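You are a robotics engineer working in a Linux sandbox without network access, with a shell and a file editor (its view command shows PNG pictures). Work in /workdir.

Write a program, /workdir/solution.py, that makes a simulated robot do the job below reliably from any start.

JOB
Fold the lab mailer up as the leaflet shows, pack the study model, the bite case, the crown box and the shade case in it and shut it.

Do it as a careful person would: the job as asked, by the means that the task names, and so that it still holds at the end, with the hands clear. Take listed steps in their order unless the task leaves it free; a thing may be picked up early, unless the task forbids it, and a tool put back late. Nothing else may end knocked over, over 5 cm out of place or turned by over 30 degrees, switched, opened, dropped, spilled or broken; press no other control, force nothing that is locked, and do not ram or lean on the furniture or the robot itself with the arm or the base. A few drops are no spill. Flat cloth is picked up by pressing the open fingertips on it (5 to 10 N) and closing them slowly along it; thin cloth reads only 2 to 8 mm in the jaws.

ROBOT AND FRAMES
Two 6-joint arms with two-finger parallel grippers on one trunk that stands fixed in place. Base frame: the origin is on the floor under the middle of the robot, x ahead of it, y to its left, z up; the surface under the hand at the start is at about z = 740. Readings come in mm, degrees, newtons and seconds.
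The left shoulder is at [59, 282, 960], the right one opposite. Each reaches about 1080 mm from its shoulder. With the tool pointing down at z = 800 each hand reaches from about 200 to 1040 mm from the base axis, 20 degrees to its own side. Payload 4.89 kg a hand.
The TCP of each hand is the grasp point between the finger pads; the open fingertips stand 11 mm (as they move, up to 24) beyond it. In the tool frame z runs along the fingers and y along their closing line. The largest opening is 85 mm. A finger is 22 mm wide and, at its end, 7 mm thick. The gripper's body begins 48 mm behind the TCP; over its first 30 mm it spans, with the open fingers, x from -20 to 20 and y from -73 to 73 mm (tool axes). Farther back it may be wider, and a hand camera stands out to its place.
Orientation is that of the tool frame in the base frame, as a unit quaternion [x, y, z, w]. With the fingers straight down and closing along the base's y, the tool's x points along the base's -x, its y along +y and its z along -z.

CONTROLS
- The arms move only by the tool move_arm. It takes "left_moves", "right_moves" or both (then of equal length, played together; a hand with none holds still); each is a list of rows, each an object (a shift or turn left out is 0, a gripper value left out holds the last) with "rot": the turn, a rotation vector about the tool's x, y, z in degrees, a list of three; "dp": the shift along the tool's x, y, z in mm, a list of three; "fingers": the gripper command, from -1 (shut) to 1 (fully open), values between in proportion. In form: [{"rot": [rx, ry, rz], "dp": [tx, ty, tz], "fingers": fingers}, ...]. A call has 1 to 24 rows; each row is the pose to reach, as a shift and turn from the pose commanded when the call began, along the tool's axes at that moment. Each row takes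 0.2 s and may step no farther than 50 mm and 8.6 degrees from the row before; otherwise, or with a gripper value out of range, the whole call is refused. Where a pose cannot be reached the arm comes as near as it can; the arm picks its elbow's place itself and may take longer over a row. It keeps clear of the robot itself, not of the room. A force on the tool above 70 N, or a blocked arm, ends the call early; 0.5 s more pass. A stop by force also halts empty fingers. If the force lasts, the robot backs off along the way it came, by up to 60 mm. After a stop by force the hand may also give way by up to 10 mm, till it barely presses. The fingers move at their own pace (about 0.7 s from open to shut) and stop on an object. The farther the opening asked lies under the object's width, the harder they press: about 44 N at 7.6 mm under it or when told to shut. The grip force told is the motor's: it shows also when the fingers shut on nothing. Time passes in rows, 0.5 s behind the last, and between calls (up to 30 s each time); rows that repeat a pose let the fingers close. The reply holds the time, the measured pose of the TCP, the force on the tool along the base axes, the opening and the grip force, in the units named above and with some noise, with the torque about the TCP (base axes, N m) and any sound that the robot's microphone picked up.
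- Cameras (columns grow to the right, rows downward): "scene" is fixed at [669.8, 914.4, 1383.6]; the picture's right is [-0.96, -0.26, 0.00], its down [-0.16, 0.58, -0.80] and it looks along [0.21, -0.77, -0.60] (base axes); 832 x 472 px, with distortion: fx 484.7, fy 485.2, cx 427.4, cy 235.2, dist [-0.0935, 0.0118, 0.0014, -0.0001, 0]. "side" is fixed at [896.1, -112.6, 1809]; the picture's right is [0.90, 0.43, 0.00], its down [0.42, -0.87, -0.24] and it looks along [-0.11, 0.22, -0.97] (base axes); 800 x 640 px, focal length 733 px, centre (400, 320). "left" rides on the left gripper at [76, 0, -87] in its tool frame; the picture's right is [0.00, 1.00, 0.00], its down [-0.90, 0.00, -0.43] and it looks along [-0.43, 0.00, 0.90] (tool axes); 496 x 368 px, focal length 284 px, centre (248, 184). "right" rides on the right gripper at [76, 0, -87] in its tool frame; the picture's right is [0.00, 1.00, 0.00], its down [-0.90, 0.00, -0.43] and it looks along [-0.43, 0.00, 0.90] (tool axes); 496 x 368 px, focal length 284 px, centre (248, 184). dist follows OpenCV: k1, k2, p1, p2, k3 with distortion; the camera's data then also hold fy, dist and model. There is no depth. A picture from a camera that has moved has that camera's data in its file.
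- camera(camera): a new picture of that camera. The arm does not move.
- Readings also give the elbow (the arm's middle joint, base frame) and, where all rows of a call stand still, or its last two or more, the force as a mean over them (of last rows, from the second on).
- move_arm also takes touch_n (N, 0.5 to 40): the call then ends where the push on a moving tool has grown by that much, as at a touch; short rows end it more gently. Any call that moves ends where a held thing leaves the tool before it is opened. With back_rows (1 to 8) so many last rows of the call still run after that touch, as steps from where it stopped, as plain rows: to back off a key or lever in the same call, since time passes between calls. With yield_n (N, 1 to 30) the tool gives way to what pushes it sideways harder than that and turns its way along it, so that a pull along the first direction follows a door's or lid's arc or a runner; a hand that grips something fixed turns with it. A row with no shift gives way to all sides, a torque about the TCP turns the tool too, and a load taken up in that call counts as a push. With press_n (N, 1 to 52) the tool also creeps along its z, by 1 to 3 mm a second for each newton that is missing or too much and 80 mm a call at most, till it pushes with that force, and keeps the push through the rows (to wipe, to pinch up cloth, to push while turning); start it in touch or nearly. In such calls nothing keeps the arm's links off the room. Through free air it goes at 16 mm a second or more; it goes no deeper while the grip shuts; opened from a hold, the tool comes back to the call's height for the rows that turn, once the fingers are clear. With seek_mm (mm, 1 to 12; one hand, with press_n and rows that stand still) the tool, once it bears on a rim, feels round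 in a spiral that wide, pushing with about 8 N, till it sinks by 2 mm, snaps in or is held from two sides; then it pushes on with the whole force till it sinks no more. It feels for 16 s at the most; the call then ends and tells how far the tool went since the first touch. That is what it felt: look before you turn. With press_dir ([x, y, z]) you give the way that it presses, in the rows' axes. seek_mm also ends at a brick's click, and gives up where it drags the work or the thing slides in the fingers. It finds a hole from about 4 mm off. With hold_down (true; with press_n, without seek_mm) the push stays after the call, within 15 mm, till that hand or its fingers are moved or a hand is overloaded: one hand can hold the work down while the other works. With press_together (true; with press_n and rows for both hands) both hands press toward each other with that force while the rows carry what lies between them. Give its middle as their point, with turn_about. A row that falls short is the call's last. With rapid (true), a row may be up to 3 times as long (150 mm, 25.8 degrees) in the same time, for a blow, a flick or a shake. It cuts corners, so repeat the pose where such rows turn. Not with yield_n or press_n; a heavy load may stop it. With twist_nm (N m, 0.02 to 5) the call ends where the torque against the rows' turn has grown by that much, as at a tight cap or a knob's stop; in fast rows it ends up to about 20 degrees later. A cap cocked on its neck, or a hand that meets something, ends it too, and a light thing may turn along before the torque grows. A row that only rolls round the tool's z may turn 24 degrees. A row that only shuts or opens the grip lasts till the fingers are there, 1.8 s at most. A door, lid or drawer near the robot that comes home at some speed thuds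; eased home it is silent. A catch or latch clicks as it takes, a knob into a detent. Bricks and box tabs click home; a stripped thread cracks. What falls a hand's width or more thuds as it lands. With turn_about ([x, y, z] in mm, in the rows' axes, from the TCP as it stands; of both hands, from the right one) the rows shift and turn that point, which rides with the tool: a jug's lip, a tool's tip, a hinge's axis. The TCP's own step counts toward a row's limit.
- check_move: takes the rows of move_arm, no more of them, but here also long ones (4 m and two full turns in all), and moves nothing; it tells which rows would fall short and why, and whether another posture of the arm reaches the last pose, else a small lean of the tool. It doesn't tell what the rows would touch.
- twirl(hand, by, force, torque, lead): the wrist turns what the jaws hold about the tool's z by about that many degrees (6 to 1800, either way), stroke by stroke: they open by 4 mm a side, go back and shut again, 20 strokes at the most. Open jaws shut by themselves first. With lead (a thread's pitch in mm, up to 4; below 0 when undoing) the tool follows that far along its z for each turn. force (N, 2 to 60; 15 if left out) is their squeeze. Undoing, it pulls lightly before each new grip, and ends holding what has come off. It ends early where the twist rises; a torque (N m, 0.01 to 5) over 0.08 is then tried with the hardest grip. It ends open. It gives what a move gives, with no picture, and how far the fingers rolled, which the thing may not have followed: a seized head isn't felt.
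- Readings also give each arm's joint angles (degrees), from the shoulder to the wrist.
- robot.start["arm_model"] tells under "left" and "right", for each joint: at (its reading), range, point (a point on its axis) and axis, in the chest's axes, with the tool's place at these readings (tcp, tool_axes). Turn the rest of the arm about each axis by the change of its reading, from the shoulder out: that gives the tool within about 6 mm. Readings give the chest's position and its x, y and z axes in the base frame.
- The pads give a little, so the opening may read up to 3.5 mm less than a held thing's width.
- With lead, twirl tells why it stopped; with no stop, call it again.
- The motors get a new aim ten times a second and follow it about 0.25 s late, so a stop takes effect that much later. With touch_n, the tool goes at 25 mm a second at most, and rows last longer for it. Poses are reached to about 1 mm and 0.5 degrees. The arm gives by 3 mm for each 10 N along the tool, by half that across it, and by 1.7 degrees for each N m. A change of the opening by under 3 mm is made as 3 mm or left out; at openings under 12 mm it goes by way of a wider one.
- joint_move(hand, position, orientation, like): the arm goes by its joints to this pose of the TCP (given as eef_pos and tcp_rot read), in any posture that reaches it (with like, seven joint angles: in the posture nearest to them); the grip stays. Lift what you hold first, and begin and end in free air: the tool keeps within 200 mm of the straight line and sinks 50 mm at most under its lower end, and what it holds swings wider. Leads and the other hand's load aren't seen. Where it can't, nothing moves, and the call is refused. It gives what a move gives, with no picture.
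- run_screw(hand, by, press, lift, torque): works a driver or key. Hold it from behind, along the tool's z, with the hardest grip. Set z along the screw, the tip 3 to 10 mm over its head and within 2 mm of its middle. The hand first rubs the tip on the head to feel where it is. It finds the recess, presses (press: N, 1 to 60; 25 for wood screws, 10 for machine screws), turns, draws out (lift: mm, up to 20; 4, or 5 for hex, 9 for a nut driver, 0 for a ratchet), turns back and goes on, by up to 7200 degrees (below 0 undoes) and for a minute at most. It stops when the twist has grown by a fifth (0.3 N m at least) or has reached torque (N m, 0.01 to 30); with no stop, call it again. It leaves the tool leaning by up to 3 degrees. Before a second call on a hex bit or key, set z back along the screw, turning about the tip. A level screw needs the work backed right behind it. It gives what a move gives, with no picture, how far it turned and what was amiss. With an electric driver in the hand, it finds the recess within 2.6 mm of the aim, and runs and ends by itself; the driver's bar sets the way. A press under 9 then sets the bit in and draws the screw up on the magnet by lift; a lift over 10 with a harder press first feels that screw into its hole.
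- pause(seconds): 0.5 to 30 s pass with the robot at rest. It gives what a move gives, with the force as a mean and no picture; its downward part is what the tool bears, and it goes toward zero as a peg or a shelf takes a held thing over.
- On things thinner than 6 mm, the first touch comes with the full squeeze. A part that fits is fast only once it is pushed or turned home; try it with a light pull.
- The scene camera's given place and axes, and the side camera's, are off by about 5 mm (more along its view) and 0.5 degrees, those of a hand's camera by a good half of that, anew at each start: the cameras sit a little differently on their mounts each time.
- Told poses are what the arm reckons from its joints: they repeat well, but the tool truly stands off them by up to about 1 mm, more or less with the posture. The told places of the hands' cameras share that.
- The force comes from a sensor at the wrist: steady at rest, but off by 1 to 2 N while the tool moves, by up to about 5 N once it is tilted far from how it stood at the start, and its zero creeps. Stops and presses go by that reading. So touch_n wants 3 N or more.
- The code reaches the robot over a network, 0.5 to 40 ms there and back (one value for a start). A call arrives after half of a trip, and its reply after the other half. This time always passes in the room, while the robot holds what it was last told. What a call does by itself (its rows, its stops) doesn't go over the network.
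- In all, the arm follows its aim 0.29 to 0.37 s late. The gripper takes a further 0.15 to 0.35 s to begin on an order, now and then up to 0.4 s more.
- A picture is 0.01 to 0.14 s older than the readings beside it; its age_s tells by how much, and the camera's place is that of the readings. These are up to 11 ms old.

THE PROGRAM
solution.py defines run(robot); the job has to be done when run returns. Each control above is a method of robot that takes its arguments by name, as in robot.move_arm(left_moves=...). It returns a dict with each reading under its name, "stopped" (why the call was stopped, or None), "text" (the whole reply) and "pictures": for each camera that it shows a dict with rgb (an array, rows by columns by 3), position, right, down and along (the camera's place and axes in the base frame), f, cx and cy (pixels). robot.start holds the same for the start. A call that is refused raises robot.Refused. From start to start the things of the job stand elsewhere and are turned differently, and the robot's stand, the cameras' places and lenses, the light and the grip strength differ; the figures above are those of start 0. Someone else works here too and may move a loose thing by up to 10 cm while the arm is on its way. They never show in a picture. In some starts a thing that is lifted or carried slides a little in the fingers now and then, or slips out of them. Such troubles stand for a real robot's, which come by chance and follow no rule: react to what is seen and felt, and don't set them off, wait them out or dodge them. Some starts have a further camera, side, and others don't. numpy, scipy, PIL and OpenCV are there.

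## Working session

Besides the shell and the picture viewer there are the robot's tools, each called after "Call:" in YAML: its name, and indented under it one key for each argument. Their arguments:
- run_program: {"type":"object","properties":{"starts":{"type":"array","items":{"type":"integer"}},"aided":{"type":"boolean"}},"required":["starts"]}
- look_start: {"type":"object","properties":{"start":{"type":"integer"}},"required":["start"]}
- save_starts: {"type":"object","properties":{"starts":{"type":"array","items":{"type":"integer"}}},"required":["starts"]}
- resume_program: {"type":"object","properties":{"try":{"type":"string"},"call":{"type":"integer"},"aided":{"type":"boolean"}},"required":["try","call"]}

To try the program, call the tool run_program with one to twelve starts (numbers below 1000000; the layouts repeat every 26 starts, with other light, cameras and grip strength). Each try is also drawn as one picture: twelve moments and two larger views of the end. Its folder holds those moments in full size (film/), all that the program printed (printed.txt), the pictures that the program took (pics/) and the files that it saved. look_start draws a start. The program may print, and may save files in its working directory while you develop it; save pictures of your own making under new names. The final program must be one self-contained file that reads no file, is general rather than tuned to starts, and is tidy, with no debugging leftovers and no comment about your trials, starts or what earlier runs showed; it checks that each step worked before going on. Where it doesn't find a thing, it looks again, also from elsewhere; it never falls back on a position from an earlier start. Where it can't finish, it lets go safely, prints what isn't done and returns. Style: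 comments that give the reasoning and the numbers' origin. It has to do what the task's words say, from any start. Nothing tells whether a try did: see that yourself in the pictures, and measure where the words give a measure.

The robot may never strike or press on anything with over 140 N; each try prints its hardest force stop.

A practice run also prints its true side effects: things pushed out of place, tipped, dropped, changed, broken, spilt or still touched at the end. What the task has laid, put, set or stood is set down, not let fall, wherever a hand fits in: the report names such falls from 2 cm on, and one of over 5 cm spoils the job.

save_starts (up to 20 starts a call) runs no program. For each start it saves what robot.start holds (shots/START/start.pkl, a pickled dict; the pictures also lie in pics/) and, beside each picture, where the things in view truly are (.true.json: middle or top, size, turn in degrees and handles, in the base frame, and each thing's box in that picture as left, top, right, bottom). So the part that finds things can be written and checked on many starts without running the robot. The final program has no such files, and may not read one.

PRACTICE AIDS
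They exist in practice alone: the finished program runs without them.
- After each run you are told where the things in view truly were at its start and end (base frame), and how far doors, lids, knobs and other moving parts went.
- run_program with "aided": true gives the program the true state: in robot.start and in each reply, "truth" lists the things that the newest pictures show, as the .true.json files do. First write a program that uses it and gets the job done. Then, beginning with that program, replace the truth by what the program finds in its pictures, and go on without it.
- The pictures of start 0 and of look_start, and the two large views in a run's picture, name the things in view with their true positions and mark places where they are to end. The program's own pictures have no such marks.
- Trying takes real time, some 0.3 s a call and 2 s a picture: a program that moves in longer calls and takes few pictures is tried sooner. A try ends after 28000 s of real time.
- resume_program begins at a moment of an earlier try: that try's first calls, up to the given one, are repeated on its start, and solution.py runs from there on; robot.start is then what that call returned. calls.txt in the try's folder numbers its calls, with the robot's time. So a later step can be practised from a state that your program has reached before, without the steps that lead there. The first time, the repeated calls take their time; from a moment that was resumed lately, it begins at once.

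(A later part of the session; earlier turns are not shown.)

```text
start 187: the program ran to its end; ended at 783 s after 394 calls; force stops 0; side effects: none; picture: runs/065_start187/film.png
truly, at the start (base frame, mm): lab mailer middle [797.0, 173.0, 741.0], turned 40.0 degrees; study model middle [697.0, -172.0, 759.0], turned -29.0 degrees; lab mailer inside top [795.0, 176.0, 743.0], turned 40.0 degrees; bite case middle [771.0, -215.0, 758.0], turned -29.0 degrees; crown box middle [734.0, -102.0, 756.0], turned -29.0 degrees; shade case middle [809.0, -148.0, 755.0], turned -29.0 degrees; lab mailer left lid wing middle [602.0, 234.0, 741.0], turned to 0.0 degrees (shut 90.0, open 0.0); yellow job tray middle [750.0, -163.0, 745.0], turned -29.0 degrees; lab mailer left back ear middle [650.0, 161.0, 741.0], turned to 0.0 degrees (shut 90.0, open 0.0); lab mailer left inner wall middle [648.0, 46.0, 741.0], turned to 0.0 degrees (shut 90.0, open 0.0); lab mailer left wall top middle [673.0, 68.0, 741.0], turned to 0.0 degrees (shut 90.0, open 0.0); lab mailer left outer wall middle [699.0, 90.0, 741.0], turned to -0.0 degrees (shut 90.0, open 0.0); lab mailer lid middle [686.0, 305.0, 741.0], turned to -0.0 degrees (shut 90.0, open 0.0); lab mailer back wall middle [741.0, 240.0, 741.0], turned to -0.0 degrees (shut 90.0, open 0.0); lab mailer tuck flap middle [633.0, 367.0, 741.0], turned to -0.0 degrees (shut 90.0, open 0.0); lab mailer left front ear middle [761.0, 31.0, 741.0], turned to -0.0 degrees (shut 90.0, open 0.0)
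truly, at the end (base frame, mm): lab mailer middle [717.0, 175.0, 741.0], turned -90.0 degrees; study model middle [739.0, 210.0, 756.0], turned -92.0 degrees; lab mailer inside top [721.0, 175.0, 743.0], turned -90.0 degrees; bite case middle [742.0, 137.0, 755.0], turned -88.0 degrees; crown box middle [697.0, 136.0, 753.0], turned -90.0 degrees; shade case middle [690.0, 206.0, 752.0], turned -90.0 degrees; lab mailer left wall top middle [716.0, 270.0, 803.0], turned to 83.8 degrees (shut 90.0, open 0.0); lab mailer right wall top middle [717.0, 80.0, 803.0], turned to 87.4 degrees (shut 90.0, open 0.0); lab mailer right front ear middle [686.0, 80.0, 771.0], turned to 89.5 degrees (shut 90.0, open 0.0); lab mailer left front ear middle [684.0, 270.0, 771.0], turned to 89.5 degrees (shut 90.0, open 0.0); lab mailer left outer wall middle [716.0, 273.0, 772.0], turned to 89.6 degrees (shut 90.0, open 0.0); lab mailer right outer wall middle [717.0, 76.0, 772.0], turned to 89.5 degrees (shut 90.0, open 0.0); lab mailer left inner wall middle [716.0, 266.0, 773.0], turned to 95.5 degrees (shut 90.0, open 0.0); lab mailer right inner wall middle [717.0, 83.0, 773.0], turned to 91.9 degrees (shut 90.0, open 0.0); lab mailer left lid wing middle [717.0, 257.0, 779.0], turned to 102.4 degrees (shut 90.0, open 0.0); lab mailer right lid wing middle [718.0, 93.0, 779.0], turned to 103.3 degrees (shut 90.0, open 0.0)
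truly, parts that move: lab mailer left lid wing turns from 90 (shut) to 0 (open) degrees: 0 at the start, 0 to 172 on the way, 102.4 at the end; lab mailer left back ear turns from 90 (shut) to 0 (open) degrees: 0 at the start, -14 to 161.6 on the way, 89.5 at the end; lab mailer left inner wall turns from 90 (shut) to 0 (open) degrees: 0 at the start, 0 to 109.7 on the way, 95.5 at the end; lab mailer left wall top turns from 90 (shut) to 0 (open) degrees: 0 at the start, 0 to 91 on the way, 83.8 at the end; lab mailer left outer wall turns from 90 (shut) to 0 (open) degrees: -0 at the start, -0.1 to 91.3 on the way, 89.6 at the end; lab mailer lid turns from 90 (shut) to 0 (open) degrees: -0 at the start, -5.9 to 90.7 on the way, 90.7 at the end; lab mailer back wall turns from 90 (shut) to 0 (open) degrees: -0 at the start, -0.2 to 141.6 on the way, 91.1 at the end; lab mailer tuck flap turns from 90 (shut) to 0 (open) degrees: -0 at the start, -0 to 115.4 on the way, 88.9 at the end
Looking again: the study model may have been moved.
The mailer is folded, packed and shut.

start 188: the program ran to its end; ended at 774 s after 396 calls; force stops 0; side effects: none; picture: runs/065_start188/film.png
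truly, at the start (base frame, mm): lab mailer middle [867.0, 160.0, 741.0], turned 38.0 degrees; study model middle [780.0, -164.0, 759.0], turned -167.0 degrees; lab mailer inside top [864.0, 163.0, 743.0], turned 38.0 degrees; bite case middle [696.0, -182.0, 758.0], turned -167.0 degrees; crown box middle [800.0, -240.0, 756.0], turned -167.0 degrees; shade case middle [714.0, -256.0, 755.0], turned -167.0 degrees; lab mailer left lid wing middle [674.0, 228.0, 741.0], turned to 0.0 degrees (shut 90.0, open 0.0); lab mailer left back ear middle [720.0, 153.0, 741.0], turned to 0.0 degrees (shut 90.0, open 0.0); lab mailer left inner wall middle [713.0, 38.0, 741.0], turned to 0.0 degrees (shut 90.0, open 0.0); lab mailer left wall top middle [739.0, 59.0, 741.0], turned to 0.0 degrees (shut 90.0, open 0.0); yellow job tray middle [747.0, -205.0, 745.0], turned -167.0 degrees; lab mailer left outer wall middle [765.0, 80.0, 741.0], turned to -0.0 degrees (shut 90.0, open 0.0); lab mailer tuck flap middle [710.0, 360.0, 741.0], turned to -0.0 degrees (shut 90.0, open 0.0); lab mailer lid middle [760.0, 295.0, 741.0], turned to -0.0 degrees (shut 90.0, open 0.0); lab mailer back wall middle [813.0, 228.0, 741.0], turned to -0.0 degrees (shut 90.0, open 0.0); lab mailer left front ear middle [825.0, 18.0, 741.0], turned to -0.0 degrees (shut 90.0, open 0.0)
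truly, at the end (base frame, mm): lab mailer middle [716.0, 174.0, 741.0], turned -90.0 degrees; study model middle [738.0, 209.0, 756.0], turned 92.0 degrees; lab mailer inside top [720.0, 174.0, 743.0], turned -90.0 degrees; bite case middle [741.0, 137.0, 755.0], turned 90.0 degrees; crown box middle [696.0, 135.0, 753.0], turned 179.0 degrees; shade case middle [691.0, 204.0, 752.0], turned 90.0 degrees; lab mailer right wall top middle [716.0, 79.0, 803.0], turned to 86.7 degrees (shut 90.0, open 0.0); lab mailer left wall top middle [717.0, 269.0, 803.0], turned to 82.7 degrees (shut 90.0, open 0.0); lab mailer right front ear middle [684.0, 79.0, 771.0], turned to 89.5 degrees (shut 90.0, open 0.0); lab mailer left front ear middle [685.0, 270.0, 771.0], turned to 89.5 degrees (shut 90.0, open 0.0); lab mailer right outer wall middle [716.0, 76.0, 772.0], turned to 89.6 degrees (shut 90.0, open 0.0); lab mailer left outer wall middle [717.0, 273.0, 772.0], turned to 89.6 degrees (shut 90.0, open 0.0); lab mailer right inner wall middle [716.0, 83.0, 773.0], turned to 92.7 degrees (shut 90.0, open 0.0); lab mailer left inner wall middle [717.0, 266.0, 773.0], turned to 96.6 degrees (shut 90.0, open 0.0); lab mailer right lid wing middle [716.0, 92.0, 778.0], turned to 103.3 degrees (shut 90.0, open 0.0); lab mailer left lid wing middle [717.0, 258.0, 778.0], turned to 98.8 degrees (shut 90.0, open 0.0)
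truly, parts that move: lab mailer left lid wing turns from 90 (shut) to 0 (open) degrees: 0 at the start, 0 to 172 on the way, 98.8 at the end; lab mailer left back ear turns from 90 (shut) to 0 (open) degrees: 0 at the start, -13.5 to 162.5 on the way, 89.5 at the end; lab mailer left inner wall turns from 90 (shut) to 0 (open) degrees: 0 at the start, 0 to 109.5 on the way, 96.6 at the end; lab mailer left wall top turns from 90 (shut) to 0 (open) degrees: 0 at the start, 0 to 92.5 on the way, 82.7 at the end; lab mailer left outer wall turns from 90 (shut) to 0 (open) degrees: -0 at the start, -0.5 to 91.2 on the way, 89.6 at the end; lab mailer tuck flap turns from 90 (shut) to 0 (open) degrees: -0 at the start, -0 to 115.5 on the way, 88.3 at the end; lab mailer lid turns from 90 (shut) to 0 (open) degrees: -0 at the start, -5.2 to 91.2 on the way, 91.2 at the end; lab mailer back wall turns from 90 (shut) to 0 (open) degrees: -0 at the start, -0.4 to 141.4 on the way, 91.1 at the end
Looking again: the crown box may have been moved.
The mailer is folded, packed and shut.

start 189: the program ran to its end; ended at 760 s after 382 calls; force stops 0; side effects: none; picture: runs/065_start189/film.png
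truly, at the start (base frame, mm): lab mailer middle [847.0, 263.0, 741.0], turned 55.0 degrees; study model middle [858.0, -142.0, 759.0], turned 138.0 degrees; lab mailer inside top [844.0, 265.0, 743.0], turned 55.0 degrees; bite case middle [795.0, -84.0, 758.0], turned 138.0 degrees; crown box middle [806.0, -202.0, 756.0], turned 138.0 degrees; shade case middle [744.0, -140.0, 755.0], turned 138.0 degrees; yellow job tray middle [805.0, -139.0, 745.0], turned 138.0 degrees; lab mailer left lid wing middle [642.0, 272.0, 741.0], turned to 0.0 degrees (shut 90.0, open 0.0); lab mailer tuck flap middle [639.0, 408.0, 741.0], turned to -0.0 degrees (shut 90.0, open 0.0); lab mailer lid middle [706.0, 362.0, 741.0], turned to -0.0 degrees (shut 90.0, open 0.0); lab mailer left back ear middle [708.0, 214.0, 741.0], turned to 0.0 degrees (shut 90.0, open 0.0); lab mailer back wall middle [775.0, 313.0, 741.0], turned to -0.0 degrees (shut 90.0, open 0.0); lab mailer right lid wing middle [768.0, 452.0, 741.0], turned to 0.0 degrees (shut 90.0, open 0.0); lab mailer left outer wall middle [773.0, 157.0, 741.0], turned to -0.0 degrees (shut 90.0, open 0.0); lab mailer left wall top middle [753.0, 129.0, 741.0], turned to 0.0 degrees (shut 90.0, open 0.0); lab mailer left inner wall middle [734.0, 102.0, 741.0], turned to 0.0 degrees (shut 90.0, open 0.0)
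truly, at the end (base frame, mm): lab mailer middle [668.0, 176.0, 741.0], turned -90.0 degrees; study model middle [688.0, 211.0, 756.0], turned 91.0 degrees; lab mailer inside top [672.0, 176.0, 743.0], turned -90.0 degrees; bite case middle [693.0, 138.0, 755.0], turned 91.0 degrees; crown box middle [649.0, 138.0, 753.0], turned 90.0 degrees; shade case middle [643.0, 206.0, 752.0], turned 90.0 degrees; lab mailer left wall top middle [667.0, 271.0, 803.0], turned to 83.5 degrees (shut 90.0, open 0.0); lab mailer right wall top middle [668.0, 81.0, 803.0], turned to 86.2 degrees (shut 90.0, open 0.0); lab mailer left front ear middle [635.0, 271.0, 771.0], turned to 89.5 degrees (shut 90.0, open 0.0); lab mailer right front ear middle [637.0, 81.0, 771.0], turned to 89.5 degrees (shut 90.0, open 0.0); lab mailer left outer wall middle [667.0, 275.0, 772.0], turned to 89.6 degrees (shut 90.0, open 0.0); lab mailer right outer wall middle [668.0, 78.0, 772.0], turned to 89.6 degrees (shut 90.0, open 0.0); lab mailer left inner wall middle [667.0, 268.0, 773.0], turned to 95.8 degrees (shut 90.0, open 0.0); lab mailer right inner wall middle [668.0, 85.0, 773.0], turned to 93.1 degrees (shut 90.0, open 0.0); lab mailer left lid wing middle [668.0, 258.0, 778.0], turned to 102.4 degrees (shut 90.0, open 0.0); lab mailer right lid wing middle [669.0, 94.0, 778.0], turned to 103.3 degrees (shut 90.0, open 0.0)
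truly, parts that move: lab mailer left lid wing turns from 90 (shut) to 0 (open) degrees: 0 at the start, 0 to 172 on the way, 102.4 at the end; lab mailer tuck flap turns from 90 (shut) to 0 (open) degrees: -0 at the start, -0 to 115.4 on the way, 88.3 at the end; lab mailer lid turns from 90 (shut) to 0 (open) degrees: -0 at the start, -6.6 to 91.2 on the way, 91.2 at the end; lab mailer left back ear turns from 90 (shut) to 0 (open) degrees: 0 at the start, -14.7 to 163.6 on the way, 89.5 at the end; lab mailer back wall turns from 90 (shut) to 0 (open) degrees: -0 at the start, -0.3 to 141.9 on the way, 91.1 at the end; lab mailer right lid wing turns from 90 (shut) to 0 (open) degrees: 0 at the start, 0 to 172 on the way, 103.3 at the end; lab mailer left outer wall turns from 90 (shut) to 0 (open) degrees: -0 at the start, -0.2 to 91 on the way, 89.6 at the end; lab mailer left wall top turns from 90 (shut) to 0 (open) degrees: 0 at the start, 0 to 94.1 on the way, 83.5 at the end
The mailer is folded, packed and shut.

start 190: the program ran to its end; ended at 734 s after 379 calls; force stops 0; side effects: none; picture: runs/065_start190/film.png
truly, at the start (base frame, mm): lab mailer middle [767.0, 160.0, 741.0], turned -53.0 degrees; study model middle [664.0, -220.0, 759.0], turned -28.0 degrees; lab mailer inside top [770.0, 163.0, 743.0], turned -53.0 degrees; bite case middle [739.0, -262.0, 758.0], turned -28.0 degrees; crown box middle [700.0, -149.0, 756.0], turned -28.0 degrees; shade case middle [775.0, -195.0, 755.0], turned -28.0 degrees; lab mailer left front ear middle [627.0, 205.0, 741.0], turned to -0.0 degrees (shut 90.0, open 0.0); lab mailer left inner wall middle [649.0, 317.0, 741.0], turned to 0.0 degrees (shut 90.0,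 open 0.0); lab mailer left wall top middle [669.0, 291.0, 741.0], turned to 0.0 degrees (shut 90.0, open 0.0); lab mailer left outer wall middle [690.0, 264.0, 741.0], turned to -0.0 degrees (shut 90.0, open 0.0); lab mailer front wall middle [698.0, 108.0, 741.0], turned to 0.0 degrees (shut 90.0, open 0.0); lab mailer left back ear middle [764.0, 308.0, 741.0], turned to 0.0 degrees (shut 90.0, open 0.0); yellow job tray middle [717.0, -211.0, 745.0], turned -28.0 degrees; lab mailer back wall middle [837.0, 213.0, 741.0], turned to -0.0 degrees (shut 90.0, open 0.0); lab mailer left lid wing middle [840.0, 352.0, 741.0], turned to 0.0 degrees (shut 90.0, open 0.0); lab mailer right front ear middle [771.0, 13.0, 741.0], turned to -0.0 degrees (shut 90.0, open 0.0)
truly, at the end (base frame, mm): lab mailer middle [664.0, 174.0, 741.0], turned -89.0 degrees; study model middle [686.0, 210.0, 756.0], turned -90.0 degrees; lab mailer inside top [668.0, 174.0, 743.0], turned -89.0 degrees; bite case middle [688.0, 137.0, 755.0], turned -89.0 degrees; crown box middle [642.0, 136.0, 753.0], turned -89.0 degrees; shade case middle [635.0, 204.0, 752.0], turned -89.0 degrees; lab mailer left wall top middle [662.0, 269.0, 803.0], turned to 88.0 degrees (shut 90.0, open 0.0); lab mailer right wall top middle [665.0, 79.0, 803.0], turned to 89.5 degrees (shut 90.0, open 0.0); lab mailer right front ear middle [634.0, 78.0, 771.0], turned to 89.5 degrees (shut 90.0, open 0.0); lab mailer left front ear middle [630.0, 269.0, 771.0], turned to 89.5 degrees (shut 90.0, open 0.0); lab mailer left outer wall middle [662.0, 273.0, 772.0], turned to 89.5 degrees (shut 90.0, open 0.0); lab mailer right outer wall middle [666.0, 76.0, 772.0], turned to 89.5 degrees (shut 90.0, open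 0.0); lab mailer left lid wing middle [662.0, 258.0, 779.0], turned to 98.7 degrees (shut 90.0, open 0.0); lab mailer left inner wall middle [662.0, 265.0, 773.0], turned to 91.3 degrees (shut 90.0, open 0.0); lab mailer right lid wing middle [665.0, 92.0, 779.0], turned to 103.3 degrees (shut 90.0, open 0.0); lab mailer right inner wall middle [665.0, 83.0, 773.0], turned to 89.8 degrees (shut 90.0, open 0.0)
truly, parts that move: lab mailer left front ear turns from 90 (shut) to 0 (open) degrees: -0 at the start, -12.9 to 161.6 on the way, 89.5 at the end; lab mailer left inner wall turns from 90 (shut) to 0 (open) degrees: 0 at the start, 0 to 110 on the way, 91.3 at the end; lab mailer left wall top turns from 90 (shut) to 0 (open) degrees: 0 at the start, 0 to 94.4 on the way, 88 at the end; lab mailer left outer wall turns from 90 (shut) to 0 (open) degrees: -0 at the start, -0 to 90.9 on the way, 89.5 at the end; lab mailer front wall turns from 90 (shut) to 0 (open) degrees: 0 at the start, -1.1 to 141.1 on the way, 89.2 at the end; lab mailer left back ear turns from 90 (shut) to 0 (open) degrees: 0 at the start, -12.5 to 161.7 on the way, 89.5 at the end; lab mailer back wall turns from 90 (shut) to 0 (open) degrees: -0 at the start, -0.2 to 140.9 on the way, 91.2 at the end; lab mailer left lid wing turns from 90 (shut) to 0 (open) degrees: 0 at the start, 0 to 172 on the way, 98.7 at the end
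Looking again: the study model may have been moved.
The mailer is folded, packed and shut.

start 191: the program ran to its end; ended at 719 s after 367 calls; force stops 0; side effects: none; picture: runs/065_start191/film.png
truly, at the start (base frame, mm): lab mailer middle [733.0, 133.0, 741.0], turned -49.0 degrees; study model middle [790.0, -157.0, 759.0], turned -70.0 degrees; lab mailer inside top [736.0, 136.0, 743.0], turned -49.0 degrees; bite case middle [818.0, -238.0, 758.0], turned -70.0 degrees; crown box middle [863.0, -128.0, 756.0], turned -70.0 degrees; shade case middle [889.0, -213.0, 755.0], turned -70.0 degrees; lab mailer left front ear middle [590.0, 169.0, 741.0], turned to -0.0 degrees (shut 90.0, open 0.0); lab mailer left outer wall middle [649.0, 231.0, 741.0], turned to -0.0 degrees (shut 90.0, open 0.0); lab mailer left wall top middle [627.0, 257.0, 741.0], turned to 0.0 degrees (shut 90.0, open 0.0); lab mailer left inner wall middle [605.0, 282.0, 741.0], turned to 0.0 degrees (shut 90.0, open 0.0); lab mailer front wall middle [667.0, 77.0, 741.0], turned to 0.0 degrees (shut 90.0, open 0.0); lab mailer left back ear middle [720.0, 280.0, 741.0], turned to 0.0 degrees (shut 90.0, open 0.0); lab mailer back wall middle [799.0, 190.0, 741.0], turned to -0.0 degrees (shut 90.0, open 0.0); lab mailer left lid wing middle [793.0, 329.0, 741.0], turned to 0.0 degrees (shut 90.0, open 0.0); lab mailer right front ear middle [746.0, -13.0, 741.0], turned to -0.0 degrees (shut 90.0, open 0.0); lab mailer lid middle [864.0, 245.0, 741.0], turned to -0.0 degrees (shut 90.0, open 0.0)
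truly, at the end (base frame, mm): lab mailer middle [664.0, 174.0, 741.0], turned -89.0 degrees; study model middle [686.0, 211.0, 756.0], turned -91.0 degrees; lab mailer inside top [668.0, 174.0, 743.0], turned -89.0 degrees; bite case middle [691.0, 138.0, 755.0], turned -90.0 degrees; crown box middle [643.0, 138.0, 753.0], turned -90.0 degrees; shade case middle [637.0, 206.0, 752.0], turned -90.0 degrees; lab mailer right wall top middle [665.0, 79.0, 803.0], turned to 82.1 degrees (shut 90.0, open 0.0); lab mailer left wall top middle [663.0, 270.0, 803.0], turned to 85.9 degrees (shut 90.0, open 0.0); lab mailer right front ear middle [633.0, 79.0, 771.0], turned to 89.5 degrees (shut 90.0, open 0.0); lab mailer left front ear middle [631.0, 269.0, 771.0], turned to 89.5 degrees (shut 90.0, open 0.0); lab mailer right outer wall middle [665.0, 76.0, 772.0], turned to 89.6 degrees (shut 90.0, open 0.0); lab mailer left outer wall middle [663.0, 273.0, 772.0], turned to 89.6 degrees (shut 90.0, open 0.0); lab mailer right inner wall middle [665.0, 83.0, 773.0], turned to 97.1 degrees (shut 90.0, open 0.0); lab mailer left lid wing middle [664.0, 258.0, 779.0], turned to 99.5 degrees (shut 90.0, open 0.0); lab mailer right lid wing middle [665.0, 93.0, 779.0], turned to 103.3 degrees (shut 90.0, open 0.0); lab mailer left inner wall middle [663.0, 266.0, 773.0], turned to 93.4 degrees (shut 90.0, open 0.0)
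truly, parts that move: lab mailer left front ear turns from 90 (shut) to 0 (open) degrees: -0 at the start, -13.8 to 161.1 on the way, 89.5 at the end; lab mailer left outer wall turns from 90 (shut) to 0 (open) degrees: -0 at the start, -0 to 90.8 on the way, 89.6 at the end; lab mailer left wall top turns from 90 (shut) to 0 (open) degrees: 0 at the start, 0 to 96.4 on the way, 85.9 at the end; lab mailer left inner wall turns from 90 (shut) to 0 (open) degrees: 0 at the start, 0 to 109.6 on the way, 93.4 at the end; lab mailer front wall turns from 90 (shut) to 0 (open) degrees: 0 at the start, -1.2 to 141.5 on the way, 89.2 at the end; lab mailer left back ear turns from 90 (shut) to 0 (open) degrees: 0 at the start, -14.5 to 162.5 on the way, 89.5 at the end; lab mailer back wall turns from 90 (shut) to 0 (open) degrees: -0 at the start, -0.3 to 141.9 on the way, 91.2 at the end; lab mailer left lid wing turns from 90 (shut) to 0 (open) degrees: 0 at the start, 0 to 172 on the way, 99.5 at the end
The mailer is folded, packed and shut.

start 192: the program ran to its end; ended at 713 s after 367 calls; force stops 0; side effects: none; picture: runs/065_start192/film.png
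truly, at the start (base frame, mm): lab mailer middle [762.0, 183.0, 741.0], turned -76.0 degrees; study model middle [806.0, -195.0, 759.0], turned 30.0 degrees; lab mailer inside top [766.0, 184.0, 743.0], turned -76.0 degrees; bite case middle [881.0, -152.0, 758.0], turned 30.0 degrees; crown box middle [765.0, -127.0, 756.0], turned 30.0 degrees; shade case middle [843.0, -87.0, 755.0], turned 30.0 degrees; lab mailer left wall top middle [722.0, 341.0, 741.0], turned to 0.0 degrees (shut 90.0, open 0.0); lab mailer left inner wall middle [714.0, 373.0, 741.0], turned to 0.0 degrees (shut 90.0, open 0.0); lab mailer left outer wall middle [731.0, 308.0, 741.0], turned to -0.0 degrees (shut 90.0, open 0.0); lab mailer left back ear middle [816.0, 320.0, 741.0], turned to 0.0 degrees (shut 90.0, open 0.0); lab mailer left front ear middle [650.0, 279.0, 741.0], turned to -0.0 degrees (shut 90.0, open 0.0); lab mailer left lid wing middle [903.0, 331.0, 741.0], turned to 0.0 degrees (shut 90.0, open 0.0); lab mailer back wall middle [847.0, 204.0, 741.0], turned to -0.0 degrees (shut 90.0, open 0.0); lab mailer front wall middle [678.0, 162.0, 741.0], turned to 0.0 degrees (shut 90.0, open 0.0); lab mailer lid middle [929.0, 225.0, 741.0], turned to -0.0 degrees (shut 90.0, open 0.0); lab mailer right outer wall middle [793.0, 58.0, 741.0], turned to -0.0 degrees (shut 90.0, open 0.0)
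truly, at the end (base frame, mm): lab mailer middle [666.0, 174.0, 741.0], turned -90.0 degrees; study model middle [684.0, 210.0, 756.0], turned 92.0 degrees; lab mailer inside top [670.0, 174.0, 743.0], turned -90.0 degrees; bite case middle [691.0, 138.0, 755.0], turned 90.0 degrees; crown box middle [643.0, 136.0, 753.0], turned 0.0 degrees; shade case middle [639.0, 206.0, 752.0], turned 90.0 degrees; lab mailer left wall top middle [666.0, 269.0, 803.0], turned to 83.0 degrees (shut 90.0, open 0.0); lab mailer right wall top middle [665.0, 79.0, 803.0], turned to 82.0 degrees (shut 90.0, open 0.0); lab mailer left front ear middle [634.0, 269.0, 771.0], turned to 89.5 degrees (shut 90.0, open 0.0); lab mailer right front ear middle [634.0, 79.0, 771.0], turned to 89.5 degrees (shut 90.0, open 0.0); lab mailer left outer wall middle [666.0, 273.0, 772.0], turned to 89.6 degrees (shut 90.0, open 0.0); lab mailer right outer wall middle [665.0, 76.0, 772.0], turned to 89.6 degrees (shut 90.0, open 0.0); lab mailer left inner wall middle [666.0, 266.0, 773.0], turned to 96.3 degrees (shut 90.0, open 0.0); lab mailer right inner wall middle [665.0, 83.0, 773.0], turned to 97.2 degrees (shut 90.0, open 0.0); lab mailer left lid wing middle [666.0, 256.0, 778.0], turned to 102.4 degrees (shut 90.0, open 0.0); lab mailer right lid wing middle [666.0, 92.0, 778.0], turned to 103.3 degrees (shut 90.0, open 0.0)
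truly, parts that move: lab mailer left wall top turns from 90 (shut) to 0 (open) degrees: 0 at the start, 0 to 90.7 on the way, 83 at the end; lab mailer left inner wall turns from 90 (shut) to 0 (open) degrees: 0 at the start, 0 to 109.9 on the way, 96.3 at the end; lab mailer left outer wall turns from 90 (shut) to 0 (open) degrees: -0 at the start, -0 to 91.4 on the way, 89.6 at the end; lab mailer left back ear turns from 90 (shut) to 0 (open) degrees: 0 at the start, -12.9 to 163.6 on the way, 89.5 at the end; lab mailer left front ear turns from 90 (shut) to 0 (open) degrees: -0 at the start, -9.2 to 159.4 on the way, 89.5 at the end; lab mailer left lid wing turns from 90 (shut) to 0 (open) degrees: 0 at the start, 0 to 172 on the way, 102.4 at the end; lab mailer back wall turns from 90 (shut) to 0 (open) degrees: -0 at the start, -0.3 to 141.1 on the way, 91.2 at the end; lab mailer front wall turns from 90 (shut) to 0 (open) degrees: 0 at the start, -1.2 to 139.3 on the way, 89.2 at the end
The mailer is folded, packed and shut.
```

```bash
cd /workdir && ls runs/065_start183 && cat runs/065_start183/printed.txt && tail -n 60 runs/065_start183/calls.txt | cut -c1-260
```

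```text
calls.txt
film
film.png
pics
printed.txt
solution.py
Looking again: the arm stopped in row 5 (left hand): the force on the tool passed its limit at 70 N (the readings are from after the stop); the commanded pose is now the measured one.
Giving up: the mailer is nowhere to be seen as it should be. Not done: raise and roll the side walls; pack the study model; pack the bite case; pack the crown box; pack the shade case; fold the lid's wings and tuck flap; shut the lid.
131 282.1 s move_arm
132 282.1 s camera
133 282.1 s camera
134 283.6 s move_arm
135 285.0 s move_arm
136 288.5 s move_arm
137 289.7 s move_arm
138 293.4 s move_arm
139 299.3 s move_arm
140 304.3 s move_arm
141 307.7 s move_arm
142 309.4 s move_arm
143 312.4 s move_arm
144 316.7 s move_arm
145 319.1 s move_arm
146 321.8 s move_arm
147 324.0 s move_arm
148 325.7 s move_arm
149 327.5 s move_arm
150 335.6 s move_arm
151 336.6 s move_arm
152 338.1 s move_arm
153 339.1 s move_arm
154 341.8 s move_arm
155 342.8 s move_arm
156 344.7 s move_arm
157 345.9 s move_arm
158 347.9 s move_arm
159 351.3 s move_arm
160 351.3 s camera
161 354.6 s move_arm
162 356.8 s move_arm
163 356.8 s camera
164 356.8 s camera
165 358.3 s move_arm
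166 359.8 s move_arm
167 361.4 s move_arm
168 364.5 s move_arm
169 369.6 s move_arm
170 372.0 s move_arm
171 374.7 s move_arm
172 377.1 s move_arm
173 379.5 s move_arm
174 381.2 s move_arm
175 382.6 s move_arm
176 384.4 s move_arm
177 385.4 s move_arm
178 387.6 s move_arm
179 388.8 s move_arm
180 390.4 s move_arm
181 393.1 s move_arm
182 395.6 s move_arm
183 395.6 s camera
184 411.1 s move_arm
185 411.1 s camera
186 436.2 s move_arm
187 436.2 s camera
188 467.9 s move_arm
189 467.9 s camera
190 500.3 s move_arm
```

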